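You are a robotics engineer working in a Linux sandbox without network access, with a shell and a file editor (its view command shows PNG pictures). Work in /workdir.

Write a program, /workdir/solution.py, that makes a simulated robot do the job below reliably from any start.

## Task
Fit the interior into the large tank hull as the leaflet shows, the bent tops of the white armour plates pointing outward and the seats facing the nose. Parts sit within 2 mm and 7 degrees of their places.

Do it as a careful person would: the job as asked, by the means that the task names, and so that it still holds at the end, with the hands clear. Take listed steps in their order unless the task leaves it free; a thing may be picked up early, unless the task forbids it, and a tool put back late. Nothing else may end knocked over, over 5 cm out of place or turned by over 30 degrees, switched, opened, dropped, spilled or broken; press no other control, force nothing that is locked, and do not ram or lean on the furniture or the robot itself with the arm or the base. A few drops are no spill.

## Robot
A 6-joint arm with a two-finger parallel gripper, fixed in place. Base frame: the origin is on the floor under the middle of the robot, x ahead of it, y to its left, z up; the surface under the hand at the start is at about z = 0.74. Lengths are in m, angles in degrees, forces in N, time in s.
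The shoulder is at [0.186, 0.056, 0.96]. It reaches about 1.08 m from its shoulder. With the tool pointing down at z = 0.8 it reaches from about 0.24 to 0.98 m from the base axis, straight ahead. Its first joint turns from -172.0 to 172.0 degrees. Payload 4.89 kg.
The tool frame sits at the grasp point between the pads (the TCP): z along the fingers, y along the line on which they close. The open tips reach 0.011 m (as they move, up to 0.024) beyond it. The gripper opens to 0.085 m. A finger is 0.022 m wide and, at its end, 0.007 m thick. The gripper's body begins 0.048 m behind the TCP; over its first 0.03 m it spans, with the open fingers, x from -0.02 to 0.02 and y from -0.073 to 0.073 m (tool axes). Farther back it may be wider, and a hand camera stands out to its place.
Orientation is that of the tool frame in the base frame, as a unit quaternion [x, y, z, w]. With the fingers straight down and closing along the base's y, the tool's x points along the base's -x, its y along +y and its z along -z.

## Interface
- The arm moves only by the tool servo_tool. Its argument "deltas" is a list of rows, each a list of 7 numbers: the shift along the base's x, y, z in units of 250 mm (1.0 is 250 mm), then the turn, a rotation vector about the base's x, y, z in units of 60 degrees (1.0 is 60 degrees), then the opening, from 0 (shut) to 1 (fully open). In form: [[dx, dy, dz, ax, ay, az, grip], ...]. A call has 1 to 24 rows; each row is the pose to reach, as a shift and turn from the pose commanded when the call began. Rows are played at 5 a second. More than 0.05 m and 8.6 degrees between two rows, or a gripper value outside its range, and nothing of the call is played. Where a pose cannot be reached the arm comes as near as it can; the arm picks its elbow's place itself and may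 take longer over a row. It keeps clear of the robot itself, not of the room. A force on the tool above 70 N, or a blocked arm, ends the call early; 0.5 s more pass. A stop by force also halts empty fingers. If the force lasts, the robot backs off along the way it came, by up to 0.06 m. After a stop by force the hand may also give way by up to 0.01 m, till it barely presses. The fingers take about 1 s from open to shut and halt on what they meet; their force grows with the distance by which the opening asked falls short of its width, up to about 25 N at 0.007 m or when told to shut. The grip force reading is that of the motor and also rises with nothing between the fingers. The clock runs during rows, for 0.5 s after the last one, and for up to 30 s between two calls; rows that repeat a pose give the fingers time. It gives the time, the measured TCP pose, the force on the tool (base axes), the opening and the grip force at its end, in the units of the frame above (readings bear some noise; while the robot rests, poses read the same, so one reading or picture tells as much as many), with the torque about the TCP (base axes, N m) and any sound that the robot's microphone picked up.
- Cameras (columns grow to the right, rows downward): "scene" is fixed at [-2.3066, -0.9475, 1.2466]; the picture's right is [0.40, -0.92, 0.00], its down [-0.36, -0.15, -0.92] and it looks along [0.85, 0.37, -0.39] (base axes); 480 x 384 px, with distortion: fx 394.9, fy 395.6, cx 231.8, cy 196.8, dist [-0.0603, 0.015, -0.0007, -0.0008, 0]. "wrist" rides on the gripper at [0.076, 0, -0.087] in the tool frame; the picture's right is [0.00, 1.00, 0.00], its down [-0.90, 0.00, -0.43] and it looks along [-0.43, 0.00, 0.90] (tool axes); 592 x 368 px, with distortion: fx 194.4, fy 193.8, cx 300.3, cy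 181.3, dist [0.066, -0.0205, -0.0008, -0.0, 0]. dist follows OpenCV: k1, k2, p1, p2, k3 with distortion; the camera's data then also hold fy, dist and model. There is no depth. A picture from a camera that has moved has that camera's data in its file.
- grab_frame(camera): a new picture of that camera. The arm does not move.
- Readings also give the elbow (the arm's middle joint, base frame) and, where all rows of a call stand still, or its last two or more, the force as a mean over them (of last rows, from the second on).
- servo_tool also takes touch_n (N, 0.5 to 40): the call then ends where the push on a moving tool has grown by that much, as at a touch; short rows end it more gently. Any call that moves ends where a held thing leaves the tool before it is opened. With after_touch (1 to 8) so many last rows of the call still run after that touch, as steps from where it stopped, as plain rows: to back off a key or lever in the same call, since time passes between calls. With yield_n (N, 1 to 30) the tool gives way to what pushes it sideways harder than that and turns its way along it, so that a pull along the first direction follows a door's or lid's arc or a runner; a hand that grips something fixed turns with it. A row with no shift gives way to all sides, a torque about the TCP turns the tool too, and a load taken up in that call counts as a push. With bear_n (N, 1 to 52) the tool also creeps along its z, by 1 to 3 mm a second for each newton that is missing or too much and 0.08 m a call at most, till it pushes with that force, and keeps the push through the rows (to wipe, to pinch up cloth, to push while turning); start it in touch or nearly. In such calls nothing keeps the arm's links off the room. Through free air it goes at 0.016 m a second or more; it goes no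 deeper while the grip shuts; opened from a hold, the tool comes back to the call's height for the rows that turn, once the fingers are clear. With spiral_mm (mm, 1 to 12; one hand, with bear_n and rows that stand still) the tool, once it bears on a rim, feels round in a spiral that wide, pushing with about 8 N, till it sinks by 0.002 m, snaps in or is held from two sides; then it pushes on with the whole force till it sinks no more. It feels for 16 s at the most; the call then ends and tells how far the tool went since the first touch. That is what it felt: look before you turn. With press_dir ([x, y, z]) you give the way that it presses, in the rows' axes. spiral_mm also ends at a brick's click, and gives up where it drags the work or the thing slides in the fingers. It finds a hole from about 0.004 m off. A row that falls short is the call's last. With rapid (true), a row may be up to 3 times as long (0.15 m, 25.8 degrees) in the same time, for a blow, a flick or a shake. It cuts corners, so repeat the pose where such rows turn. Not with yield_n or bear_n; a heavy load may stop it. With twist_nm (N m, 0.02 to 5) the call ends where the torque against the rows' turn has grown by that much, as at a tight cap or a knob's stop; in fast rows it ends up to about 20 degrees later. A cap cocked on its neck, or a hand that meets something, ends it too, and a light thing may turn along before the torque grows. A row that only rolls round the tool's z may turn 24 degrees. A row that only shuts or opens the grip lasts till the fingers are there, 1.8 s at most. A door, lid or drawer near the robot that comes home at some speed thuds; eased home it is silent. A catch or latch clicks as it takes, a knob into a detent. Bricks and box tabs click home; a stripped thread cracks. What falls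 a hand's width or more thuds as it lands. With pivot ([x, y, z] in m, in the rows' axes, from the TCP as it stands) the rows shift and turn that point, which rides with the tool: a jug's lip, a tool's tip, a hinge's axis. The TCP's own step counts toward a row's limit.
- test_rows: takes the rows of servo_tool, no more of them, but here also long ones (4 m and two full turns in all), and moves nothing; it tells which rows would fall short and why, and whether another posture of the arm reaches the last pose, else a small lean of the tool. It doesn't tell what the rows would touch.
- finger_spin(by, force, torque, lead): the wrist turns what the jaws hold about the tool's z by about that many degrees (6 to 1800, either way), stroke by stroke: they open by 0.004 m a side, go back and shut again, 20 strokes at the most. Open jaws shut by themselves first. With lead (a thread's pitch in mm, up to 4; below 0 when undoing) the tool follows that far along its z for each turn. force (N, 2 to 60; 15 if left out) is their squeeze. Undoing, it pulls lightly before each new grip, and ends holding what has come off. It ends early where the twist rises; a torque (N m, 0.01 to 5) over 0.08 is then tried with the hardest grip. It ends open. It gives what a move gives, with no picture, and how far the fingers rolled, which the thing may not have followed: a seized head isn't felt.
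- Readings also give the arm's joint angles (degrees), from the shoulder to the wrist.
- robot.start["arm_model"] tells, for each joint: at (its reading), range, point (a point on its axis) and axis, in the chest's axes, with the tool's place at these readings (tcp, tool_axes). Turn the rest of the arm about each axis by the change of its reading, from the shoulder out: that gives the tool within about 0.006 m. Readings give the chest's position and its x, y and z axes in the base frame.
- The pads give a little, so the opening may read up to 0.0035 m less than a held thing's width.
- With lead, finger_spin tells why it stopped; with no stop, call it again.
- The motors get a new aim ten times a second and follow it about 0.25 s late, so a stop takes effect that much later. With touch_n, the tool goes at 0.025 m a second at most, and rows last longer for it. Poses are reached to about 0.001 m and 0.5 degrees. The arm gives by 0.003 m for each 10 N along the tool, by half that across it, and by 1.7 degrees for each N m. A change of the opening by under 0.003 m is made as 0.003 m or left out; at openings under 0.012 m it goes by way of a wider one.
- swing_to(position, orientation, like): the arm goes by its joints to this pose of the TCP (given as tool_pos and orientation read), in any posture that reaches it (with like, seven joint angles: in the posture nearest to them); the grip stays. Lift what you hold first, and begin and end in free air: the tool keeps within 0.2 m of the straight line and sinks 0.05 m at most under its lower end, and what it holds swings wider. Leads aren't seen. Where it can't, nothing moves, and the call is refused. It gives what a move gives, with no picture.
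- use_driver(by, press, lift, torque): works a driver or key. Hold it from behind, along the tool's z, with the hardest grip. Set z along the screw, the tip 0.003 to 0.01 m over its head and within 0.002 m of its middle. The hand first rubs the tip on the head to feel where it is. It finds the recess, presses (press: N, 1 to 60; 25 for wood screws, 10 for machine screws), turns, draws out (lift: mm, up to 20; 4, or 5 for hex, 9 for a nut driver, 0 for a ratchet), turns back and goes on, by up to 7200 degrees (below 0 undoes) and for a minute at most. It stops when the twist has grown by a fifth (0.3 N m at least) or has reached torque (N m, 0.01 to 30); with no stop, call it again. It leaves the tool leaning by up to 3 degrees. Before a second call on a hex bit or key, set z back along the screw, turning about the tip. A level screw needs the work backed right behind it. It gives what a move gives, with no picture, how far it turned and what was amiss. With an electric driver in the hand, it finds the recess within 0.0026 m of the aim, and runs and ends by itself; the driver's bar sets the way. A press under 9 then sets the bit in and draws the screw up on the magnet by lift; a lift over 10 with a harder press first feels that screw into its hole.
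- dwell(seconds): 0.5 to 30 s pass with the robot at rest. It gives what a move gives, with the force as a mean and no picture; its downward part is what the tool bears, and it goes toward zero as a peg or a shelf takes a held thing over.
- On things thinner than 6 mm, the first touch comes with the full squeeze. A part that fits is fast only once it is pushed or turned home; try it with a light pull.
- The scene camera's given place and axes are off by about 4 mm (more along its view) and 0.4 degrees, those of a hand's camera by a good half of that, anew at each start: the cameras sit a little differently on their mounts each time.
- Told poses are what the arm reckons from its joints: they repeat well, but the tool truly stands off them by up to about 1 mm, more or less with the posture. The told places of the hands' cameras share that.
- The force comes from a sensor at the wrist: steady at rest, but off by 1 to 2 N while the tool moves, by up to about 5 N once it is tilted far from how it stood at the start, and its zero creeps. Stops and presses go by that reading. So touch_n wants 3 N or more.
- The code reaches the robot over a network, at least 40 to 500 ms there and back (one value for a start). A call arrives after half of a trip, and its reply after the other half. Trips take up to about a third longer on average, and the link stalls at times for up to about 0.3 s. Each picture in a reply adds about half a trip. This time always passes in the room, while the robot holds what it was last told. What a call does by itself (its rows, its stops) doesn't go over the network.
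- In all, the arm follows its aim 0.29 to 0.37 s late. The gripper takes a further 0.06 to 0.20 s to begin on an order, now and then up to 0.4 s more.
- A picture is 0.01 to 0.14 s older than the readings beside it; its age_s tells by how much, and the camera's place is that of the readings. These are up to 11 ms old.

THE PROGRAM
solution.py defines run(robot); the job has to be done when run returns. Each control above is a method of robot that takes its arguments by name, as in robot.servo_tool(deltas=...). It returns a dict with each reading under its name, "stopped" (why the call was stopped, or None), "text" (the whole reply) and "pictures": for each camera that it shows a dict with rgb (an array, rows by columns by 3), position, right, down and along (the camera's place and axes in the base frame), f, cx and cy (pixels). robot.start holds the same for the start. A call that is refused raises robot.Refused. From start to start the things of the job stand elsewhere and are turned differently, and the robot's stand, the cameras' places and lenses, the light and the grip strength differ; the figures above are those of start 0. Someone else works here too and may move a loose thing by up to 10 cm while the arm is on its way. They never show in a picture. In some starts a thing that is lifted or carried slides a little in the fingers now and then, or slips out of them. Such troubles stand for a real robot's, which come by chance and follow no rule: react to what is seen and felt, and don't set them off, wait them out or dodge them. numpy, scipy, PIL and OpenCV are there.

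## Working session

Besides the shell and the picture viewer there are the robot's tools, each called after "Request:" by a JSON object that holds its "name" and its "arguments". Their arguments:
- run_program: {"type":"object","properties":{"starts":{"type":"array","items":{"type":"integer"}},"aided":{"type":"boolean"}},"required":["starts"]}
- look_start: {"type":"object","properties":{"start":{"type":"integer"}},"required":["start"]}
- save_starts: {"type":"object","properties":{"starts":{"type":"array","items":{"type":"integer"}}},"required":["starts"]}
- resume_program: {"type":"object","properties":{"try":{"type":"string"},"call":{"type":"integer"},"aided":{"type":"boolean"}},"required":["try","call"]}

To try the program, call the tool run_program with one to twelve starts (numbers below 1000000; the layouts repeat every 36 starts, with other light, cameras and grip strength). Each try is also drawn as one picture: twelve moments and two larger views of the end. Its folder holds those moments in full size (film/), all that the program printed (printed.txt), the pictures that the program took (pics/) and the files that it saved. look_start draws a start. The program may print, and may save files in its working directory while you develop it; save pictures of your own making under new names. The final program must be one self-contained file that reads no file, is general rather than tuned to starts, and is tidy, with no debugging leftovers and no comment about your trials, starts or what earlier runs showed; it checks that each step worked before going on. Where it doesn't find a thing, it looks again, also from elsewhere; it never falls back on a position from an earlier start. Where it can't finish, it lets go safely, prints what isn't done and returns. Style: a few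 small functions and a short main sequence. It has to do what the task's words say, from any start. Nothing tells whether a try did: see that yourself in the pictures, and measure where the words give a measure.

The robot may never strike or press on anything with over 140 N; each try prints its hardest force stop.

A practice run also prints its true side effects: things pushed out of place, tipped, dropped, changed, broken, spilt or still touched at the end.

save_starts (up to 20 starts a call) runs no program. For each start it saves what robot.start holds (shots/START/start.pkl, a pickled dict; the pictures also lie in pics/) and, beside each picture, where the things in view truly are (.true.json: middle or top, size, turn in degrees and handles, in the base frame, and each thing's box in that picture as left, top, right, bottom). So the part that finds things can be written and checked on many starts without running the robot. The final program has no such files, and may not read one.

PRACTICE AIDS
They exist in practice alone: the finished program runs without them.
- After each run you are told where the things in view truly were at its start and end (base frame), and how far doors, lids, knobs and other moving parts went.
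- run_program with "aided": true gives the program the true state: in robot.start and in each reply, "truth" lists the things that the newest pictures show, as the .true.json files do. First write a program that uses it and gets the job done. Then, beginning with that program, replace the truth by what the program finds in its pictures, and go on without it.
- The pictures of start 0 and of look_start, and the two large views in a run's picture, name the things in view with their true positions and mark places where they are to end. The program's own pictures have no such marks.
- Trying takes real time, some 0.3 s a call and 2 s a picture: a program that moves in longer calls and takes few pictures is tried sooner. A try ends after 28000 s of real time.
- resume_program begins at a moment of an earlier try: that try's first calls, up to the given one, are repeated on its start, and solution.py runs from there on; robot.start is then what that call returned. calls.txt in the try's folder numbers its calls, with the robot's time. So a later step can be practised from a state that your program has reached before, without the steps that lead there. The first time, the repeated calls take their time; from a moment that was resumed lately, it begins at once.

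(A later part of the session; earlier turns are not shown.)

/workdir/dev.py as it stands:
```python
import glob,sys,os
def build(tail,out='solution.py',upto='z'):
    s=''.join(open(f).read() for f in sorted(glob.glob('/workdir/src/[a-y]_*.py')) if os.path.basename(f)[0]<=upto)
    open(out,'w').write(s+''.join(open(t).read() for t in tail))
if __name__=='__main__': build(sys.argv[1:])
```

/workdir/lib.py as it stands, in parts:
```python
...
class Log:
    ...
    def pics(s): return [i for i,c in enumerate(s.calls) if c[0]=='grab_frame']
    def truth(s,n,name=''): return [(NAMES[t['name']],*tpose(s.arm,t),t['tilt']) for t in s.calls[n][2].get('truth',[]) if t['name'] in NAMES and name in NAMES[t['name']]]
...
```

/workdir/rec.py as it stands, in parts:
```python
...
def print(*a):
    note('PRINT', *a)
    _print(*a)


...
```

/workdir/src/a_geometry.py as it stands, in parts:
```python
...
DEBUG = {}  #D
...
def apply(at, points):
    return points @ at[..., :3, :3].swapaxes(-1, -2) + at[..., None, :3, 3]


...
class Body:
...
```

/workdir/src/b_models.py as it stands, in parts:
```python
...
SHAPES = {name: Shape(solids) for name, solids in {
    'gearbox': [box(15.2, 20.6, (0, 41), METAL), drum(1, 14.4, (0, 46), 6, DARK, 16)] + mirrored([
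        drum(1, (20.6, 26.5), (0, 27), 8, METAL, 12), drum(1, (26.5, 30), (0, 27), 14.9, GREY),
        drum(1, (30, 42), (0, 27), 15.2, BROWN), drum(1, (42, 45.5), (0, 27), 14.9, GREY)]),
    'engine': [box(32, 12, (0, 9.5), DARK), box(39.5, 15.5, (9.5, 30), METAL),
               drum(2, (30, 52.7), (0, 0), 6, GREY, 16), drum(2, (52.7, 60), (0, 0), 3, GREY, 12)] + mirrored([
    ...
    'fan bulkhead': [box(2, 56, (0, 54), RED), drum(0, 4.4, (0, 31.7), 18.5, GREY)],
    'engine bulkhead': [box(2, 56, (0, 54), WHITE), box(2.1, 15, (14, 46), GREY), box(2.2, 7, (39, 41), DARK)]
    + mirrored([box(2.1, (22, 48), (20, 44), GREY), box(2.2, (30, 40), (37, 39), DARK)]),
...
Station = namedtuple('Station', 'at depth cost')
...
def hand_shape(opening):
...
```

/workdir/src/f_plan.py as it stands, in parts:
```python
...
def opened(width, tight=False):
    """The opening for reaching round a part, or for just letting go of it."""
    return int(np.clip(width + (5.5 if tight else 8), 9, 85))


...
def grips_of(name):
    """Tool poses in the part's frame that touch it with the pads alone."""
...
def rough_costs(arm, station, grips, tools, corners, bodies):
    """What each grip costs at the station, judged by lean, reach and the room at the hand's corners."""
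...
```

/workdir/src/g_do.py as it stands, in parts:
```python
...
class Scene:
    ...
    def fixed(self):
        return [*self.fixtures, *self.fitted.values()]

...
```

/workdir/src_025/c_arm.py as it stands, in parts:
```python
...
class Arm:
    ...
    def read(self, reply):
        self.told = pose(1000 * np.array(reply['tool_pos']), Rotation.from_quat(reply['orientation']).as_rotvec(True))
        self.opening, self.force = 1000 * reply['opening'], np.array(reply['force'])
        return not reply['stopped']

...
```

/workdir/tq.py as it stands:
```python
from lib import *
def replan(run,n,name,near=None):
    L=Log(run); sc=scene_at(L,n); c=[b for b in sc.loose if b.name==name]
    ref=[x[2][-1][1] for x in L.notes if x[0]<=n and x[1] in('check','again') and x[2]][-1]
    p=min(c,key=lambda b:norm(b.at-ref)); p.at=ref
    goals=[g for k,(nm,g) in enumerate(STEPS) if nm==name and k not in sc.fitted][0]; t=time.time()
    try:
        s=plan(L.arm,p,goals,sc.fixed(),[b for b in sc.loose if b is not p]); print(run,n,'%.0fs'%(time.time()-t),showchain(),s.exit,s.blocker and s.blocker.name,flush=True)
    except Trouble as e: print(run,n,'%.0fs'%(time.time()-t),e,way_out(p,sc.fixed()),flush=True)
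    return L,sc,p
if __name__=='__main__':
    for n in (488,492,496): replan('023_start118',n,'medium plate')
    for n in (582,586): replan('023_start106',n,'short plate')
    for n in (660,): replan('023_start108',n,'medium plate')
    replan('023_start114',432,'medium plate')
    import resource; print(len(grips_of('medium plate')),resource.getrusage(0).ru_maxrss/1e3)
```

```bash
cd /workdir && cat > t.py <<'E'
from lib import *
import re
print(open('m_snug.py').read()[:1500])
for d in sorted(glob.glob('runs/026*')):
    o=[]
    for l in open(d+'/notes.txt'):
        m=re.match(r'\d+ \d+s review <(.*?) \[.*?> <.*? \[(.*?)\] t(\d+)',l)
        if m and ('plate' in m[1] or 'bulk' in m[1]):
            v=[float(x) for x in m[2].split()]
            off=abs(v[1])-50.4 if 'plate' in m[1] else v[0]-(-6 if 'eng' in m[1] else -112)
            o.append('%s%s/%.1f'%(m[1][0],m[3],off))
    print(d[14:],' '.join(o))
E
python3 t.py
```

```text
def _run(robot):
    arm, scene = Arm(robot), Scene()
    DEBUG['arm'], DEBUG['scene'] = arm, scene
    set_up(arm, scene)
    name, goals = STEPS[11 if robot.start['tool_pos'][1] < -.33 else 14]
    part = inspect(arm, scene, candidate(arm, scene, name, goals[0], 0), 0)
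    step = plan(arm, part, goals, scene.fixed(), [o for o in scene.loose if o is not part], 0)
    note('plan', part, DEBUG['chain'])
    held = reach_round(arm, scene, part, step.grip)
    width = step.grip.width
    pinch(arm, width)
    scene.loose.remove(part)
    held = carry(arm, scene, name, held, step)

    def truth():
        T = [t for t in robot.grab_frame(camera='wrist')['truth'] if name.split()[0] in t['name']]
        return min(((apply(inv(arm.bench), np.array([t['centre']]) * 1000)[0] - Body(part.shape, step.station.at).middle, t['tilt']) for t in T), key=lambda p: norm(p[0]))

    res = {}
    for rep in range(4):
        for v in (None, (0, 0), (.9, 0), (.9, 1), (1.5, 1), (.6, 2), (0, 2), (1.3, 2.5)):
            if v:
                SNUG[:] = v
                snug(arm, held, step.station)
            f = norm(arm.force)
            arm.set_grip(opened(width, True))
            robot.dwell(seconds=1)
            c, t = truth()
            res.setdefault(v, []).append('t%d(F%.0f z%.0f)' % (t, f, c[2]))
            if norm(c) > 5:
                note('lost', v, res)
                return
            arm.move(step.station.at @ inv(held.at), step=3)
            pinch(arm, width)
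         
123 e1/0.0 f0/-0.3 l5/1.9 m5/2.0 s5/2.2 l5/2.2 m1/1.1 s4/1.4
259 e0/-0.1 f0/0.0 l5/2.0 m5/2.1 s5/2.0 l5/2.4 m5/2.1 s2/1.0
260 e5/-1.3 f4/-1.4 l5/2.1 m5/2.0 s5/2.1 l5/1.9 m5/2.1 s3/1.1
261 e1/-0.7 f1/-0.5 l4/2.1 m5/1.8 s5/1.6 l5/2.2 m2/0.6 s1/0.6
263 e0/-0.1 f0/0.1 l5/2.4 m5/2.4 s5/2.5 l2/0.8 m1/0.3 s5/1.8
270 e0/-0.7 f1/-0.6 l5/2.3 m5/2.2 s5/2.2 l5/2.0 m5/2.0 s1/0.3
271 e0/0.0 f0/-0.3 l5/2.0 m5/2.0 s5/2.2 l6/1.9 m5/2.1 s1/0.7
272 e0/-0.5 f0/0.0 l5/2.4 m5/2.6 s5/2.6 l5/1.9 m4/2.0 s5/1.7
273 
274 e0/0.1 f5/-2.0 l5/2.1 m5/2.0 s5/1.9 l3/1.1 m5/2.1 s5/2.2
275 e0/-0.1 f0/-0.2 l5/2.1 m5/1.9 s5/1.9 l3/1.1 m2/0.9 s1/0.6
279 e1/-0.4 f0/-0.5 l5/1.9 m5/1.8 s5/1.8 l5/2.3 m5/2.2 s1/0.5
```

```bash
cd /workdir && cat > t.py <<'E'
from lib import *
for run in ('026_start259','026_start263','026_start279','026_start271'):
    L=Log(run); T=[c[2].get('time_s',0) for c in L.calls]
    lands=[(n,S) for n,k,S in L.notes if k=='SEATED' and 'plate' in S[0][0]]
    for n,S in lands:
        m=Body(SHAPES[S[0][0]],S[0][1]).middle; n0=max(i for i,k,_ in L.notes if k=='landed' and i<n); o=[]; last=None
        for p in L.pics():
            if p>n0:
                t=[t for t in L.truth(p,S[0][0]) if norm(t[1]-m)<6]
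                if t and t[0][3]!=last: last=t[0][3]; o.append('%ds:%d'%(T[p]-T[n0],last))
        print(run[9:],S[0][0][0],' '.join(o),'end %ds'%(T[-1]-T[n0]))
E
python3 t.py
```

```text
259 l -716s:3 -716s:4 -716s:5 end -716s
259 m -812s:1 -812s:3 -812s:5 end -812s
259 s -959s:5 end -959s
259 l -1008s:2 -1008s:5 end -1008s
259 m -1143s:5 end -1143s
259 s -1239s:2 end -1239s
263 l -721s:0 -721s:1 -721s:2 -721s:5 end -721s
263 m -882s:5 end -882s
263 s -983s:1 -983s:2 -983s:3 -983s:4 -983s:5 end -983s
263 l -1056s:0 -1056s:1 -1056s:2 end -1056s
263 m -1254s:0 -1254s:1 end -1254s
263 s -1355s:5 end -1355s
279 l -761s:5 end -761s
279 m -1023s:5 end -1023s
279 s -1132s:2 -1132s:3 -1132s:5 end -1132s
279 l -1194s:5 end -1194s
279 m -1473s:3 -1473s:4 -1473s:5 end -1473s
279 s -1580s:1 end -1580s
271 l -810s:0 -810s:1 -810s:2 -810s:3 -810s:5 end -810s
271 m -909s:5 end -909s
271 s -1010s:1 -1010s:2 -1010s:5 end -1010s
271 l -1092s:5 end -1092s
271 m -1227s:5 end -1227s
271 s -1332s:1 end -1332s
```

```bash
cd /workdir && sed -i "s/T=\[c\[2\].get('time_s',0) for c in L.calls\]/T=np.maximum.accumulate([c[2].get('time_s',0) for c in L.calls])/; s/'026_start271')/'026_start271','026_start275','026_start261','026_start123')/" t.py && python3 t.py; cat m_push.py | head -50
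```

```text
259 l 7s:3 62s:4 88s:5 end 561s
259 m 9s:1 156s:3 297s:5 end 465s
259 s 9s:5 end 317s
259 l 6s:2 102s:5 end 269s
259 m 9s:5 end 133s
259 s 5s:2 end 37s
263 l 10s:0 171s:1 253s:2 342s:5 end 677s
263 m 9s:5 end 516s
263 s 6s:1 79s:2 262s:3 338s:4 364s:5 end 415s
263 l 6s:0 164s:1 309s:2 end 342s
263 m 8s:0 111s:1 end 144s
263 s 10s:5 end 43s
279 l 10s:5 end 860s
279 m 6s:5 end 598s
279 s 9s:2 43s:3 72s:5 end 489s
279 l 10s:5 end 427s
279 m 7s:3 97s:4 113s:5 end 148s
279 s 7s:1 end 42s
271 l 9s:0 105s:1 209s:2 241s:3 290s:5 end 565s
271 m 6s:5 end 466s
271 s 9s:1 41s:2 90s:5 end 365s
271 l 8s:5 end 283s
271 m 9s:5 end 148s
271 s 10s:1 end 43s
275 l 9s:3 77s:4 131s:5 end 1000s
275 m 9s:1 245s:3 277s:4 294s:5 end 769s
275 s 8s:1 325s:2 407s:3 450s:5 end 482s
275 l 10s:0 230s:1 350s:2 end 426s
275 m 6s:1 end 139s
275 s 9s:0 end 42s
261 l 10s:5 end 667s
261 m 10s:0 110s:1 175s:2 348s:5 end 520s
261 s 6s:5 end 416s
261 l 11s:3 49s:4 115s:5 end 356s
261 m 10s:0 99s:1 end 182s
261 s 10s:0 end 74s
123 l 9s:3 124s:5 end 670s
123 m 5s:5 end 526s
123 s 9s:5 end 390s
123 l 6s:5 end 342s
123 m 9s:0 72s:1 176s:2 end 209s
123 s 6s:3 end 39s


def _run(robot):
    arm, scene = restore(robot, '020_start107', 703)
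    look = upright((80, -20, 170), -90)
    travel(arm, look, scene.bodies()); print('first', true_plates(arm, robot))
    for v in ((1.3, 2.5), (.6, 2), (1.9, 2.5), (1.3, 1.7), (1.3, 3.3)):
        SNUG[:] = v
        t = robot.time
        for _, (socket,) in STEPS[-6:]:
            straighten(arm, scene, socket.at)
        travel(arm, look, scene.bodies())
        for k in range(3):
            print(v, round(robot.time - t), true_plates(arm, robot))
            robot.dwell(seconds=30)
```

```bash
cd /workdir && ls runs | head -40 | tr '\n' ' '; for d in runs/021* runs/022* runs/024*; do echo $d; head -c 1500 $d/printed.txt; done; ls runs/022*/; grep -rl "def straighten" . 2>/dev/null | head
```

```text
002_start1 004_start0 005_start0 006_start0 007_start1 007_start13 007_start15 008_start0 008_start1 008_start10 008_start11 008_start2 008_start3 008_start4 008_start5 008_start6 008_start7 008_start8 008_start9 009_start17 009_start4 010_start11 010_start4 011_start4 011_start7 012_start11 012_start4 012_start7 013_start4 014_start11 014_start13 014_start2 014_start4 014_start7 014_start9 015_start9 016_start4 016_start7 017_start11 017_start4 runs/021_start102
first 5/2.4 5/2.5 3/1.4 3/1.4 1/0.6
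(2, 3, 4, 5, 4, 3) 1433.4 5/2.4 5/2.5 5/-1.4 5/-2.2 1/0.6
(2, 3, 4, 5, 4, 3) 1464.4 5/2.4 5/2.5 5/-1.4 5/-2.2 1/0.6
(2, 3, 4, 5, 4, 3) 1495.4 5/2.4 5/2.5 5/-1.4 5/-2.2 1/0.6
(2, 3, 4, 5, 4, 3) 1526.5 5/2.4 5/2.5 5/-1.4 5/-2.2 1/0.6
(2, 3, 4, 5, 4, 3) 1557.5 5/2.4 5/2.5 5/-1.4 5/-2.2 1/0.6
(4, 5, 6, 3, 5, 6) 1659.3 5/-1.8 5/-1.8 5/-1.4 5/-2.2 5/-2.2
(4, 5, 6, 3, 5, 6) 1690.3 5/-1.8 5/-1.8 5/-1.4 5/-2.2 5/-2.2
(4, 5, 6, 3, 5, 6) 1721.4 5/-1.8 5/-1.8 5/-1.4 5/-2.2 5/-2.2
(4, 5, 6, 3, 5, 6) 1752.4 5/-1.8 5/-1.8 5/-1.4 5/-2.2 5/-2.2
(4, 5, 6, 3, 5, 6) 1783.4 5/-1.8 5/-1.8 5/-1.4 5/-2.2 5/-2.2
(5, 4, 5, 4, 6, 4) 1884.6 5/-1.8 5/-1.8 5/-1.4 5/-2.2 5/-2.2
(5, 4, 5, 4, 6, 4) 1915.7 5/-1.8 5/-1.8 5/-1.4 5/-2.2 5/-2.2
(5, 4, 5, 4, 6, 4) 1946.7 5/-1.8 5/-1.8 5/-1.4 5/-2.2 5/-2.2
(5, 4, 5, 4, 6, 4) 1977.7 5/-1.8 5/-1.8 5/-1.4 5/-2.2 5/-2.2
(5, 4, 5, 4, 6, 4) 2008.7 5/-1.8 5/-1.8 5/-1.4 5/-2.2 5/-2.2
runs/022_start107
first 5/1.5 5/2.2 5/3.0 2/1.6 0/0.9
(1.3, 2.5) 78 5/3.0 5/2.9 5/1.6 1/0.2 1/0.2
(1.3, 2.5) 109 5/3.0 5/2.9 5/1.6 1/0.2 1/0.2
(1.3, 2.5) 140 5/3.0 5/2.9 5/1.6 1/0.2 1/0.2
(0.6, 2) 77 5/3.0 5/3.6 1/0.2 5/0.9 5/0.9
(0.6, 2) 108 5/3.0 5/3.6 1/0.2 5/0.9 5/0.9
(0.6, 2) 140 5/3.0 5/3.6 1/0.2 5/0.9 5/0.9
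(1.9, 2.5) 77 5/2.2 5/1.5 5/2.3 5/3.0 5/3.1
(1.9, 2.5) 108 5/2.2 5/1.5 5/2.3 5/3.0 5/3.1
(1.9, 2.5) 139 5/2.2 5/1.5 5/2.3 5/3.0 5/3.1
(1.3, 1.7) 76 5/2.2 5/1.5 5/3.0 3/2.3 5/3.1
(1.3, 1.7) 107 5/2.2 5/1.5 5/3.0 3/2.3 5/3.1
(1.3, 1.7) 138 5/2.2 5/1.5 5/3.0 3/2.3 5/3.1
(1.3, 3.3) 79 5/3.0 5/2.9 5/1.6 5/0.9 5/1.6
(1.3, 3.3) 110 5/3.0 5/2.9 5/1.6 5/0.9 5/1.6
(1.3, 3.3) 141 5/3.0 5/2.9 5/1.6 5/0.9 5/1.6
runs/024*
calls.txt
film
film.png
log.pk
notes.txt
pics
printed.txt
solution.py
./src_023/c_arm.py
./src/c_arm.py
./solution.py
./src_025/c_arm.py
./src_014/c_arm.py
./runs/023_start108/solution.py
./runs/007_start1/solution.py
./runs/008_start8/solution.py
./runs/008_start10/solution.py
./runs/025_start169/solution.pyhead: cannot open 'runs/024*/printed.txt' for reading: No such file or directory
```

```bash
cd /workdir && cat > t.py <<'E'
from tq import *
L,sc,p=replan('025_start157',299,'engine bulkhead'); arm=L.arm
ch=DEBUG['chain'][0]; print(p.at, ch[1][0].at, ch[3][0].at)
grips=grips_of(p.name); tools=np.array([g.at for g in grips]); corners = np.float32([apply(g.at, np.resize(hand_shape(opened(g.width, True)).corners, (120, 3))) for g in grips])
a=rough_costs(arm,Station(p.at,0,0),grips,tools,corners,sc.fixed()); b=rough_costs(arm,ch[3][0],grips,tools,corners,sc.fixed())
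print(np.isfinite(a).sum(),np.isfinite(b).sum(),np.isfinite(a+b).sum(),np.sort(a+b)[:5])
E
python3 t.py
```

```text
025_start157 299 3s [251,-1 d0 t90 w4 L13 h89 c1.6] [245,-2 d10 t90 w4 L11 h90 c1.6] [245,-2 d10 t90 w4 L0 h-90 c1.8] [245,52 d10 t90 w4 L0 h90 c1.8] [245,52 d10 t90 w4 L56 h90 c4.7] [-6,0 d8 t0 w4 L34 h-90 c4.1] n14 [0. 0. 2.] None
[[ -0.99   0.12   0.   251.04]
 [  0.    -0.     1.    -1.42]
 [  0.12   0.99   0.    55.83]
 [  0.     0.     0.     1.  ]] [[ -1.  -0.   0. 245.]
 [  0.  -0.   1.  -2.]
 [  0.   1.   0.  56.]
 [  0.   0.   0.   1.]] [[  1.   0.   0. 245.]
 [  0.   0.  -1.  52.]
 [  0.   1.   0.  56.]
 [  0.   0.   0.   1.]]
1134 1315 0 [inf inf inf inf inf]
```

```bash
cd /workdir && python3 dev.py rec.py && python3 -c "import solution"
```

```text
(no output)
```

Request:
{"name": "run_program", "arguments": {"starts": [301,312,313,314,316,309,303,298,294,288,305,319], "aided": true}}

```text
start 301: the program ran to its end; ended at 1303 s after 640 calls; force stops 0; side effects: none; picture: runs/027_start301/film.png
truly, at the start (base frame, m): model gearbox middle [0.721, -0.353, 0.774], turned 58.0 degrees; model engine middle [0.813, -0.293, 0.776], turned 24.0 degrees; round air cleaner middle [0.226, -0.718, 0.754], turned 142.0 degrees; fan bulkhead middle [0.742, -0.467, 0.775], turned -135.0 degrees; engine bulkhead middle [0.396, -0.813, 0.775], turned -135.0 degrees; model radiator middle [0.803, -0.4, 0.776], turned -135.0 degrees; floor locker middle [0.214, -0.797, 0.758], turned -174.0 degrees; crew seat middle [0.218, -0.911, 0.762], turned -105.0 degrees; long inner armour plate middle [0.573, -0.375, 0.776], turned 45.0 degrees; medium inner armour plate middle [0.252, -0.665, 0.754], turned 119.0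 degrees; short inner armour plate middle [0.663, -0.24, 0.754], turned -93.0 degrees; model radiator middle [0.841, -0.438, 0.776], turned -135.0 degrees; floor locker middle [0.355, -0.946, 0.758], turned -49.0 degrees; crew seat middle [0.265, -0.879, 0.77], turned 103.0 degrees; long inner armour plate middle [0.42, -0.547, 0.776], turned -135.0 degrees; medium inner armour plate middle [0.474, -0.412, 0.753], turned -83.0 degrees
truly, at the end (base frame, m): model gearbox middle [0.653, -0.522, 0.802], turned 45.0 degrees; model engine middle [0.593, -0.582, 0.806], turned 45.0 degrees; round air cleaner middle [0.593, -0.582, 0.835], turned 52.0 degrees; fan bulkhead middle [0.631, -0.543, 0.803], turned -135.0 degrees; engine bulkhead middle [0.556, -0.618, 0.803], turned -135.0 degrees; model radiator middle [0.623, -0.612, 0.804], turned -135.0 degrees; floor locker middle [0.502, -0.672, 0.786], turned -135.0 degrees; crew seat middle [0.45, -0.694, 0.798], turned -135.0 degrees; long inner armour plate middle [0.493, -0.607, 0.804], turned 45.0 degrees; short inner armour plate middle [0.426, -0.676, 0.804], turned 45.0 degrees; model radiator middle [0.561, -0.55, 0.804], turned -135.0 degrees; floor locker middle [0.532, -0.643, 0.786], turned 45.0 degrees; crew seat middle [0.48, -0.724, 0.798], turned -135.0 degrees; long inner armour plate middle [0.568, -0.681, 0.804], turned -135.0 degrees; medium inner armour plate middle [0.457, -0.645, 0.804], turned 45.0 degrees; large tank hull middle [0.552, -0.623, 0.783], turned -135.0 degrees
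the engine bulkhead did not go into its place
All parts are fitted.

start 312: the program ran to its end; ended at 1464 s after 615 calls; force stops 0; side effects: none; picture: runs/027_start312/film.png
truly, at the start (base frame, m): model gearbox middle [0.266, -0.429, 0.774], turned 135.0 degrees; model engine middle [0.606, -0.288, 0.778], turned -14.0 degrees; round air cleaner middle [0.066, -0.641, 0.754], turned -140.0 degrees; fan bulkhead middle [0.566, -0.431, 0.775], turned -135.0 degrees; engine bulkhead middle [0.219, -0.778, 0.775], turned -135.0 degrees; model radiator middle [0.626, -0.365, 0.776], turned -135.0 degrees; floor locker middle [0.165, -0.796, 0.758], turned -74.0 degrees; crew seat middle [0.144, -0.97, 0.753], turned 159.0 degrees; long inner armour plate middle [0.396, -0.34, 0.776], turned 45.0 degrees; medium inner armour plate middle [0.203, -0.477, 0.754], turned -67.0 degrees; short inner armour plate middle [0.332, -0.449, 0.754], turned -14.0 degrees; model radiator middle [0.665, -0.403, 0.776], turned -135.0 degrees; floor locker middle [0.016, -0.864, 0.75], turned 18.0 degrees; crew seat middle [0.179, -0.873, 0.77], turned 85.0 degrees; long inner armour plate middle [0.243, -0.512, 0.776], turned -135.0 degrees; medium inner armour plate middle [0.484, -0.302, 0.754], turned -54.0 degrees
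truly, at the end (base frame, m): model gearbox middle [0.476, -0.487, 0.802], turned 45.0 degrees; model engine middle [0.415, -0.547, 0.806], turned 45.0 degrees; round air cleaner middle [0.415, -0.547, 0.835], turned 169.0 degrees; fan bulkhead middle [0.454, -0.509, 0.803], turned -135.0 degrees; engine bulkhead middle [0.378, -0.583, 0.803], turned -135.0 degrees; model radiator middle [0.446, -0.578, 0.804], turned 45.0 degrees; floor locker middle [0.354, -0.608, 0.786], turned -135.0 degrees; crew seat middle [0.273, -0.658, 0.798], turned -135.0 degrees; long inner armour plate middle [0.316, -0.571, 0.804], turned 45.0 degrees; medium inner armour plate middle [0.353, -0.683, 0.804], turned -135.0 degrees; short inner armour plate middle [0.249, -0.64, 0.804], turned 45.0 degrees; model radiator middle [0.385, -0.515, 0.804], turned -135.0 degrees; floor locker middle [0.325, -0.637, 0.786], turned 45.0 degrees; crew seat middle [0.302, -0.688, 0.798], turned -135.0 degrees; long inner armour plate middle [0.39, -0.646, 0.804], turned -135.0 degrees; medium inner armour plate middle [0.279, -0.609, 0.804], turned 45.0 degrees
All parts are fitted.

start 313: the program ran to its end; ended at 1510 s after 585 calls; force stops 0; side effects: none; picture: runs/027_start313/film.png
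truly, at the start (base frame, m): model gearbox middle [0.581, -0.221, 0.774], turned 51.0 degrees; model engine middle [0.761, -0.119, 0.761], turned 114.0 degrees; fan bulkhead middle [0.672, -0.325, 0.775], turned -135.0 degrees; engine bulkhead middle [0.325, -0.672, 0.775], turned -135.0 degrees; model radiator middle [0.733, -0.259, 0.776], turned -135.0 degrees; floor locker middle [0.09, -0.724, 0.75], turned -104.0 degrees; long inner armour plate middle [0.502, -0.234, 0.776], turned 45.0 degrees; short inner armour plate middle [0.431, -0.358, 0.754], turned -59.0 degrees; model radiator middle [0.771, -0.297, 0.776], turned -135.0 degrees; floor locker middle [0.347, -0.779, 0.756], turned 45.0 degrees; crew seat middle [0.253, -0.665, 0.77], turned 127.0 degrees; long inner armour plate middle [0.349, -0.406, 0.776], turned -135.0 degrees; medium inner armour plate middle [0.593, -0.094, 0.754], turned 57.0 degrees; short inner armour plate middle [0.37, -0.34, 0.754], turned -45.0 degrees
truly, at the end (base frame, m): model gearbox middle [0.583, -0.38, 0.802], turned 45.0 degrees; model engine middle [0.523, -0.439, 0.806], turned -135.0 degrees; round air cleaner middle [0.523, -0.439, 0.835], turned 19.0 degrees; fan bulkhead middle [0.561, -0.401, 0.803], turned -135.0 degrees; engine bulkhead middle [0.486, -0.476, 0.803], turned -135.0 degrees; floor locker middle [0.432, -0.53, 0.786], turned 45.0 degrees; crew seat middle [0.38, -0.551, 0.798], turned -135.0 degrees; long inner armour plate middle [0.423, -0.464, 0.804], turned 45.0 degrees; short inner armour plate middle [0.43, -0.606, 0.804], turned -135.0 degrees; model radiator middle [0.492, -0.408, 0.804], turned 45.0 degrees; floor locker middle [0.462, -0.5, 0.786], turned 45.0 degrees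; crew seat middle [0.41, -0.581, 0.798], turned -135.0 degrees; long inner armour plate middle [0.498, -0.539, 0.804], turned -135.0 degrees; medium inner armour plate middle [0.386, -0.501, 0.804], turned 45.0 degrees; short inner armour plate middle [0.356, -0.533, 0.804], turned 45.0 degrees; large tank hull middle [0.482, -0.48, 0.783], turned -135.0 degrees
the seat is not where it was
the arm was stopped on its way
All parts are fitted.

start 314: the program ran to its end; ended at 1366 s after 580 calls; force stops 0; side effects: none; picture: runs/027_start314/film.png
truly, at the start (base frame, m): model gearbox middle [0.641, -0.242, 0.774], turned -103.0 degrees; model engine middle [0.794, -0.23, 0.761], turned -42.0 degrees; round air cleaner middle [0.317, -0.489, 0.75], turned 35.0 degrees; engine bulkhead middle [0.361, -0.778, 0.775], turned -135.0 degrees; model radiator middle [0.768, -0.365, 0.776], turned -135.0 degrees; floor locker middle [0.332, -0.938, 0.756], turned -10.0 degrees; crew seat middle [0.302, -0.883, 0.77], turned 72.0 degrees; long inner armour plate middle [0.538, -0.34, 0.776], turned 45.0 degrees; medium inner armour plate middle [0.387, -0.43, 0.753], turned 142.0 degrees; short inner armour plate middle [0.518, -0.29, 0.752], turned 42.0 degrees; model radiator middle [0.806, -0.403, 0.776], turned -135.0 degrees; floor locker middle [0.139, -0.841, 0.75], turned 24.0 degrees; long inner armour plate middle [0.384, -0.511, 0.776], turned -135.0 degrees; medium inner armour plate middle [0.298, -0.563, 0.755], turned -17.0 degrees; short inner armour plate middle [0.214, -0.632, 0.754], turned 19.0 degrees
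truly, at the end (base frame, m): model gearbox middle [0.618, -0.486, 0.802], turned -135.0 degrees; model engine middle [0.558, -0.546, 0.806], turned -135.0 degrees; round air cleaner middle [0.558, -0.546, 0.835], turned -101.0 degrees; fan bulkhead middle [0.596, -0.508, 0.803], turned -135.0 degrees; engine bulkhead middle [0.521, -0.583, 0.803], turned 45.0 degrees; model radiator middle [0.589, -0.577, 0.804], turned -135.0 degrees; floor locker middle [0.496, -0.607, 0.786], turned 45.0 degrees; crew seat middle [0.416, -0.658, 0.798], turned -135.0 degrees; long inner armour plate middle [0.458, -0.571, 0.804], turned 45.0 degrees; medium inner armour plate middle [0.421, -0.609, 0.804], turned 45.0 degrees; short inner armour plate middle [0.391, -0.64, 0.804], turned 45.0 degrees; model radiator middle [0.527, -0.515, 0.804], turned -135.0 degrees; floor locker middle [0.467, -0.636, 0.786], turned 45.0 degrees; crew seat middle [0.445, -0.688, 0.798], turned -135.0 degrees; long inner armour plate middle [0.532, -0.645, 0.804], turned -135.0 degrees; medium inner armour plate middle [0.495, -0.683, 0.804], turned -135.0 degrees
All parts are fitted.

start 316: the program ran to its end; ended at 1239 s after 541 calls; force stops 0; side effects: none; picture: runs/027_start316/film.png
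truly, at the start (base frame, m): model gearbox middle [0.517, -0.148, 0.771], turned -106.0 degrees; model engine middle [0.695, -0.21, 0.778], turned -172.0 degrees; round air cleaner middle [0.204, -0.497, 0.754], turned -3.0 degrees; fan bulkhead middle [0.636, -0.361, 0.775], turned -135.0 degrees; engine bulkhead middle [0.29, -0.707, 0.775], turned -135.0 degrees; model radiator middle [0.697, -0.294, 0.776], turned -135.0 degrees; floor locker middle [0.15, -0.823, 0.755], turned 143.0 degrees; crew seat middle [0.07, -0.787, 0.762], turned 167.0 degrees; long inner armour plate middle [0.467, -0.269, 0.776], turned 45.0 degrees; medium inner armour plate middle [0.401, -0.395, 0.758], turned -135.0 degrees; model radiator middle [0.735, -0.332, 0.776], turned -135.0 degrees; floor locker middle [0.096, -0.717, 0.758], turned -27.0 degrees; crew seat middle [0.231, -0.857, 0.77], turned -148.0 degrees; long inner armour plate middle [0.314, -0.441, 0.776], turned -135.0 degrees; medium inner armour plate middle [0.431, -0.242, 0.752], turned 134.0 degrees; short inner armour plate middle [0.175, -0.592, 0.754], turned 48.0 degrees
truly, at the end (base frame, m): model gearbox middle [0.547, -0.416, 0.802], turned 45.0 degrees; model engine middle [0.487, -0.475, 0.806], turned 45.0 degrees; round air cleaner middle [0.487, -0.475, 0.835], turned -22.0 degrees; fan bulkhead middle [0.525, -0.438, 0.803], turned -135.0 degrees; engine bulkhead middle [0.45, -0.512, 0.803], turned 45.0 degrees; model radiator middle [0.518, -0.507, 0.804], turned -135.0 degrees; floor locker middle [0.396, -0.566, 0.786], turned 45.0 degrees; crew seat middle [0.344, -0.588, 0.798], turned -136.0 degrees; long inner armour plate middle [0.388, -0.5, 0.804], turned 45.0 degrees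; medium inner armour plate middle [0.424, -0.612, 0.804], turned -135.0 degrees; short inner armour plate middle [0.319, -0.568, 0.804], turned 45.0 degrees; model radiator middle [0.456, -0.445, 0.804], turned 45.0 degrees; floor locker middle [0.426, -0.536, 0.786], turned -135.0 degrees; crew seat middle [0.374, -0.617, 0.798], turned -136.0 degrees; long inner armour plate middle [0.462, -0.575, 0.804], turned -135.0 degrees; medium inner armour plate middle [0.35, -0.538, 0.804], turned 45.0 degrees
All parts are fitted.

start 309: the program ran to its end; ended at 1410 s after 593 calls; force stops 0; side effects: none; picture: runs/027_start309/film.png
truly, at the start (base frame, m): model gearbox middle [0.605, -0.257, 0.774], turned 124.0 degrees; model engine middle [0.71, -0.32, 0.778], turned 36.0 degrees; round air cleaner middle [0.205, -0.627, 0.754], turned -74.0 degrees; fan bulkhead middle [0.672, -0.467, 0.775], turned -135.0 degrees; engine bulkhead middle [0.325, -0.813, 0.775], turned -135.0 degrees; floor locker middle [0.175, -0.957, 0.75], turned 61.0 degrees; long inner armour plate middle [0.502, -0.375, 0.776], turned 45.0 degrees; medium inner armour plate middle [0.426, -0.414, 0.754], turned 145.0 degrees; short inner armour plate middle [0.607, -0.412, 0.754], turned -47.0 degrees; floor locker middle [0.285, -0.981, 0.757], turned -167.0 degrees; long inner armour plate middle [0.349, -0.547, 0.776], turned -135.0 degrees; medium inner armour plate middle [0.453, -0.362, 0.753], turned -101.0 degrees; short inner armour plate middle [0.372, -0.474, 0.754], turned -46.0 degrees
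truly, at the end (base frame, m): model gearbox middle [0.582, -0.521, 0.802], turned 45.0 degrees; model engine middle [0.522, -0.581, 0.806], turned 45.0 degrees; round air cleaner middle [0.522, -0.581, 0.835], turned -115.0 degrees; fan bulkhead middle [0.56, -0.543, 0.803], turned -135.0 degrees; engine bulkhead middle [0.485, -0.618, 0.803], turned 45.0 degrees; model radiator middle [0.553, -0.612, 0.804], turned -135.0 degrees; floor locker middle [0.431, -0.671, 0.786], turned 45.0 degrees; crew seat middle [0.38, -0.694, 0.798], turned -135.0 degrees; long inner armour plate middle [0.422, -0.606, 0.804], turned 45.0 degrees; medium inner armour plate middle [0.459, -0.718, 0.804], turned -135.0 degrees; short inner armour plate middle [0.355, -0.674, 0.804], turned 45.0 degrees; model radiator middle [0.491, -0.55, 0.804], turned 45.0 degrees; floor locker middle [0.461, -0.642, 0.786], turned -135.0 degrees; crew seat middle [0.41, -0.723, 0.798], turned -135.0 degrees; long inner armour plate middle [0.497, -0.681, 0.804], turned -135.0 degrees; medium inner armour plate middle [0.385, -0.644, 0.804], turned 45.0 degrees
All parts are fitted.

start 303: the program ran to its end; ended at 1613 s after 711 calls; force stops 0; side effects: none; picture: runs/027_start303/film.png
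truly, at the start (base frame, m): model gearbox middle [0.472, -0.181, 0.774], turned 135.0 degrees; model engine middle [0.645, -0.148, 0.761], turned 130.0 degrees; fan bulkhead middle [0.566, -0.361, 0.775], turned -135.0 degrees; engine bulkhead middle [0.219, -0.707, 0.775], turned -135.0 degrees; floor locker middle [0.084, -0.874, 0.75], turned -53.0 degrees; crew seat middle [0.137, -0.711, 0.77], turned -90.0 degrees; long inner armour plate middle [0.396, -0.269, 0.776], turned 45.0 degrees; medium inner armour plate middle [0.027, -0.565, 0.752], turned -123.0 degrees; short inner armour plate middle [0.32, -0.396, 0.754], turned -60.0 degrees; model radiator middle [0.665, -0.332, 0.776], turned -135.0 degrees; floor locker middle [0.171, -0.878, 0.757], turned 59.0 degrees; long inner armour plate middle [0.243, -0.441, 0.776], turned -135.0 degrees; medium inner armour plate middle [0.226, -0.365, 0.752], turned -114.0 degrees; large tank hull middle [0.375, -0.516, 0.783], turned -135.0 degrees; hull project board middle [0.343, -0.484, 0.75], turned -135.0 degrees; hull leaflet middle [0.553, -0.716, 0.873], turned -121.0 degrees
truly, at the end (base frame, m): model gearbox middle [0.476, -0.415, 0.802], turned -135.0 degrees; model engine middle [0.416, -0.475, 0.806], turned 45.0 degrees; round air cleaner middle [0.415, -0.475, 0.835], turned 170.0 degrees; fan bulkhead middle [0.454, -0.437, 0.803], turned -135.0 degrees; engine bulkhead middle [0.379, -0.512, 0.803], turned -135.0 degrees; model radiator middle [0.447, -0.507, 0.804], turned -135.0 degrees; floor locker middle [0.325, -0.565, 0.786], turned 45.0 degrees; crew seat middle [0.274, -0.588, 0.798], turned -134.0 degrees; long inner armour plate middle [0.316, -0.5, 0.804], turned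 45.0 degrees; medium inner armour plate middle [0.28, -0.539, 0.804], turned 45.0 degrees; short inner armour plate middle [0.323, -0.643, 0.804], turned -135.0 degrees; model radiator middle [0.385, -0.444, 0.804], turned 45.0 degrees; floor locker middle [0.355, -0.536, 0.786], turned -135.0 degrees; crew seat middle [0.304, -0.617, 0.798], turned -135.0 degrees; long inner armour plate middle [0.391, -0.574, 0.804], turned -135.0 degrees; medium inner armour plate middle [0.353, -0.612, 0.804], turned -135.0 degrees
the arm was stopped on its way
the arm was stopped on its way
All parts are fitted.

start 298: the program ran to its end; ended at 1542 s after 588 calls; force stops 0; side effects: none; picture: runs/027_start298/film.png
truly, at the start (base frame, m): model gearbox middle [0.5, -0.164, 0.772], turned -113.0 degrees; model engine middle [0.599, -0.125, 0.778], turned -106.0 degrees; round air cleaner middle [0.068, -0.599, 0.751], turned 119.0 degrees; fan bulkhead middle [0.636, -0.361, 0.775], turned -135.0 degrees; engine bulkhead middle [0.29, -0.707, 0.775], turned -135.0 degrees; model radiator middle [0.697, -0.294, 0.776], turned -135.0 degrees; floor locker middle [0.096, -0.77, 0.75], turned -109.0 degrees; crew seat middle [0.209, -0.701, 0.77], turned -135.0 degrees; long inner armour plate middle [0.467, -0.269, 0.776], turned 45.0 degrees; short inner armour plate middle [0.456, -0.219, 0.753], turned -150.0 degrees; model radiator middle [0.735, -0.332, 0.776], turned -135.0 degrees; floor locker middle [0.153, -0.64, 0.758], turned 137.0 degrees; crew seat middle [0.32, -0.834, 0.753], turned -86.0 degrees; long inner armour plate middle [0.314, -0.441, 0.776], turned -135.0 degrees; medium inner armour plate middle [0.322, -0.474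, 0.758], turned -134.0 degrees; short inner armour plate middle [0.177, -0.526, 0.754], turned 135.0 degrees
truly, at the end (base frame, m): model gearbox middle [0.547, -0.416, 0.802], turned 45.0 degrees; model engine middle [0.487, -0.476, 0.806], turned 45.0 degrees; round air cleaner middle [0.487, -0.476, 0.835], turned -77.0 degrees; fan bulkhead middle [0.525, -0.437, 0.803], turned -135.0 degrees; engine bulkhead middle [0.449, -0.514, 0.803], turned 45.0 degrees; model radiator middle [0.518, -0.507, 0.804], turned 45.0 degrees; crew seat middle [0.374, -0.618, 0.798], turned -135.0 degrees; long inner armour plate middle [0.389, -0.502, 0.804], turned 45.0 degrees; medium inner armour plate middle [0.493, -0.314, 0.751], turned -92.0 degrees; short inner armour plate middle [0.455, -0.219, 0.753], turned -149.0 degrees; model radiator middle [0.456, -0.444, 0.804], turned -135.0 degrees; floor locker middle [0.426, -0.536, 0.786], turned 45.0 degrees; crew seat middle [0.345, -0.588, 0.798], turned -135.0 degrees; long inner armour plate middle [0.462, -0.575, 0.804], turned -135.0 degrees; medium inner armour plate middle [0.425, -0.612, 0.804], turned -135.0 degrees; short inner armour plate middle [0.394, -0.643, 0.804], turned -135.0 degrees
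the long plate did not go into its place
the arm was stopped on its way
no way was found to take the medium plate
no way was found to take the medium plate
no way was found to take the medium plate
no way was found to take the medium plate
no way was found to take the medium plate
no way was found to take the medium plate
no way was found to take the medium plate
the medium plate could not be fitted
Not fitted: medium plate, short plate

start 294: the program ran to its end; ended at 1389 s after 558 calls; force stops 0; side effects: none; picture: runs/027_start294/film.png
truly, at the start (base frame, m): model gearbox middle [0.714, -0.267, 0.774], turned 147.0 degrees; model engine middle [0.768, -0.434, 0.77], turned -135.0 degrees; fan bulkhead middle [0.672, -0.396, 0.775], turned -135.0 degrees; engine bulkhead middle [0.325, -0.742, 0.775], turned -135.0 degrees; model radiator middle [0.733, -0.33, 0.776], turned -135.0 degrees; floor locker middle [0.229, -0.693, 0.758], turned 101.0 degrees; crew seat middle [0.109, -0.783, 0.762], turned 41.0 degrees; long inner armour plate middle [0.502, -0.304, 0.776], turned 45.0 degrees; medium inner armour plate middle [0.32, -0.419, 0.752], turned 19.0 degrees; short inner armour plate middle [0.614, -0.173, 0.754], turned 178.0 degrees; model radiator middle [0.771, -0.368, 0.776], turned -135.0 degrees; long inner armour plate middle [0.349, -0.476, 0.776], turned -135.0 degrees; medium inner armour plate middle [0.363, -0.387, 0.754], turned -62.0 degrees; short inner armour plate middle [0.247, -0.526, 0.754], turned 174.0 degrees; large tank hull middle [0.481, -0.552, 0.783], turned -135.0 degrees; hull project board middle [0.449, -0.52, 0.75], turned -135.0 degrees
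truly, at the end (base frame, m): model gearbox middle [0.583, -0.45, 0.802], turned 45.0 degrees; model engine middle [0.523, -0.51, 0.806], turned 45.0 degrees; round air cleaner middle [0.523, -0.51, 0.835], turned -144.0 degrees; fan bulkhead middle [0.561, -0.472, 0.803], turned -135.0 degrees; engine bulkhead middle [0.486, -0.547, 0.803], turned -135.0 degrees; model radiator middle [0.554, -0.541, 0.804], turned -135.0 degrees; floor locker middle [0.462, -0.57, 0.786], turned -135.0 degrees; crew seat middle [0.41, -0.651, 0.798], turned -135.0 degrees; long inner armour plate middle [0.423, -0.535, 0.804], turned 45.0 degrees; medium inner armour plate middle [0.46, -0.646, 0.804], turned -135.0 degrees; short inner armour plate middle [0.356, -0.603, 0.804], turned 45.0 degrees; model radiator middle [0.492, -0.479, 0.804], turned 45.0 degrees; floor locker middle [0.432, -0.601, 0.786], turned -135.0 degrees; crew seat middle [0.38, -0.622, 0.798], turned -135.0 degrees; long inner armour plate middle [0.497, -0.609, 0.804], turned -135.0 degrees; medium inner armour plate middle [0.386, -0.572, 0.804], turned 45.0 degrees
All parts are fitted.

start 288: the program ran to its end; ended at 1353 s after 612 calls; force stops 0; side effects: none; picture: runs/027_start288/film.png
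truly, at the start (base frame, m): model gearbox middle [0.598, -0.11, 0.774], turned 137.0 degrees; model engine middle [0.622, -0.215, 0.778], turned 18.0 degrees; fan bulkhead middle [0.636, -0.361, 0.775], turned -135.0 degrees; engine bulkhead middle [0.29, -0.707, 0.775], turned -135.0 degrees; model radiator middle [0.697, -0.294, 0.776], turned -135.0 degrees; crew seat middle [0.058, -0.764, 0.762], turned 178.0 degrees; long inner armour plate middle [0.467, -0.269, 0.776], turned 45.0 degrees; medium inner armour plate middle [0.185, -0.499, 0.754], turned 104.0 degrees; short inner armour plate middle [0.514, -0.269, 0.754], turned 153.0 degrees; model radiator middle [0.735, -0.332, 0.776], turned -135.0 degrees; floor locker middle [0.172, -0.877, 0.75], turned 58.0 degrees; crew seat middle [0.235, -0.725, 0.77], turned 176.0 degrees; long inner armour plate middle [0.314, -0.441, 0.776], turned -135.0 degrees; medium inner armour plate middle [0.633, -0.413, 0.751], turned 148.0 degrees
truly, at the end (base frame, m): model gearbox middle [0.547, -0.416, 0.802], turned 45.0 degrees; model engine middle [0.487, -0.476, 0.806], turned -135.0 degrees; fan bulkhead middle [0.525, -0.438, 0.803], turned -135.0 degrees; engine bulkhead middle [0.449, -0.513, 0.803], turned 45.0 degrees; model radiator middle [0.518, -0.507, 0.804], turned -136.0 degrees; floor locker middle [0.426, -0.537, 0.786], turned 45.0 degrees; crew seat middle [0.344, -0.588, 0.798], turned -135.0 degrees; long inner armour plate middle [0.387, -0.501, 0.804], turned 45.0 degrees; short inner armour plate middle [0.32, -0.57, 0.804], turned 45.0 degrees; model radiator middle [0.456, -0.445, 0.804], turned 45.0 degrees; floor locker middle [0.396, -0.566, 0.786], turned -135.0 degrees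; crew seat middle [0.374, -0.617, 0.798], turned -135.0 degrees; long inner armour plate middle [0.461, -0.575, 0.804], turned -135.0 degrees; medium inner armour plate middle [0.35, -0.539, 0.804], turned 45.0 degrees; large tank hull middle [0.445, -0.517, 0.783], turned -135.0 degrees; hull project board middle [0.414, -0.484, 0.75], turned -135.0 degrees
the medium plate did not go into its place
All parts are fitted.

start 305: the program ran to its end; ended at 1395 s after 626 calls; force stops 0; side effects: none; picture: runs/027_start305/film.png
truly, at the start (base frame, m): model gearbox middle [0.632, -0.101, 0.77], turned -135.0 degrees; model engine middle [0.753, -0.2, 0.778], turned -153.0 degrees; fan bulkhead middle [0.707, -0.361, 0.775], turned -135.0 degrees; engine bulkhead middle [0.36, -0.707, 0.775], turned -135.0 degrees; model radiator middle [0.768, -0.294, 0.776], turned -135.0 degrees; floor locker middle [0.244, -0.866, 0.75], turned -139.0 degrees; crew seat middle [0.257, -0.789, 0.77], turned 16.0 degrees; long inner armour plate middle [0.538, -0.269, 0.776], turned 45.0 degrees; medium inner armour plate middle [0.401, -0.375, 0.754], turned -46.0 degrees; short inner armour plate middle [0.658, -0.566, 0.746], turned 29.0 degrees; model radiator middle [0.806, -0.333, 0.776], turned -135.0 degrees; floor locker middle [0.353, -0.797, 0.758], turned -160.0 degrees; crew seat middle [0.179, -0.728, 0.77], turned -113.0 degrees; long inner armour plate middle [0.384, -0.441, 0.776], turned -135.0 degrees; medium inner armour plate middle [0.351, -0.423, 0.754], turned -44.0 degrees; short inner armour plate middle [0.354, -0.483, 0.757], turned 47.0 degrees
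truly, at the end (base frame, m): model gearbox middle [0.617, -0.414, 0.802], turned 45.0 degrees; model engine middle [0.557, -0.474, 0.806], turned -135.0 degrees; round air cleaner middle [0.557, -0.474, 0.835], turned 101.0 degrees; fan bulkhead middle [0.595, -0.436, 0.803], turned -135.0 degrees; engine bulkhead middle [0.52, -0.512, 0.803], turned 45.0 degrees; model radiator middle [0.588, -0.506, 0.804], turned -135.0 degrees; floor locker middle [0.466, -0.565, 0.786], turned 45.0 degrees; crew seat middle [0.445, -0.617, 0.798], turned -135.0 degrees; long inner armour plate middle [0.457, -0.5, 0.804], turned 45.0 degrees; medium inner armour plate middle [0.421, -0.539, 0.804], turned 45.0 degrees; short inner armour plate middle [0.464, -0.642, 0.804], turned -135.0 degrees; model radiator middle [0.526, -0.443, 0.804], turned -135.0 degrees; floor locker middle [0.496, -0.535, 0.786], turned -135.0 degrees; crew seat middle [0.415, -0.587, 0.798], turned -135.0 degrees; long inner armour plate middle [0.532, -0.574, 0.804], turned -135.0 degrees; medium inner armour plate middle [0.495, -0.611, 0.804], turned -135.0 degrees
All parts are fitted.

start 319: the program ran to its end; ended at 1108 s after 513 calls; force stops 0; side effects: none; picture: runs/027_start319/film.png
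truly, at the start (base frame, m): model gearbox middle [0.585, -0.197, 0.774], turned 7.0 degrees; model engine middle [0.723, -0.132, 0.775], turned -79.0 degrees; fan bulkhead middle [0.707, -0.361, 0.775], turned -135.0 degrees; engine bulkhead middle [0.361, -0.707, 0.775], turned -135.0 degrees; floor locker middle [0.307, -0.796, 0.758], turned -33.0 degrees; crew seat middle [0.231, -0.66, 0.77], turned 127.0 degrees; long inner armour plate middle [0.538, -0.269, 0.776], turned 45.0 degrees; medium inner armour plate middle [0.295, -0.5, 0.776], turned -26.0 degrees; short inner armour plate middle [0.744, -0.249, 0.754], turned -69.0 degrees; floor locker middle [0.12, -0.748, 0.75], turned 3.0 degrees; crew seat middle [0.275, -0.73, 0.77], turned -19.0 degrees; long inner armour plate middle [0.384, -0.441, 0.776], turned -135.0 degrees; medium inner armour plate middle [0.34, -0.413, 0.754], turned 145.0 degrees
truly, at the end (base frame, m): model gearbox middle [0.618, -0.415, 0.802], turned 45.0 degrees; model engine middle [0.558, -0.475, 0.806], turned -135.0 degrees; round air cleaner middle [0.558, -0.475, 0.835], turned 107.0 degrees; fan bulkhead middle [0.596, -0.437, 0.803], turned -135.0 degrees; engine bulkhead middle [0.521, -0.512, 0.803], turned 45.0 degrees; model radiator middle [0.589, -0.506, 0.804], turned -135.0 degrees; floor locker middle [0.497, -0.536, 0.786], turned 45.0 degrees; crew seat middle [0.416, -0.588, 0.798], turned -135.0 degrees; long inner armour plate middle [0.458, -0.5, 0.804], turned 45.0 degrees; short inner armour plate middle [0.39, -0.568, 0.804], turned 45.0 degrees; model radiator middle [0.526, -0.444, 0.804], turned -135.0 degrees; floor locker middle [0.467, -0.565, 0.786], turned -135.0 degrees; crew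 seat middle [0.445, -0.618, 0.798], turned -135.0 degrees; long inner armour plate middle [0.532, -0.575, 0.804], turned -135.0 degrees; medium inner armour plate middle [0.421, -0.538, 0.804], turned 45.0 degrees; short inner armour plate middle [0.465, -0.643, 0.804], turned -135.0 degrees
All parts are fitted.
```

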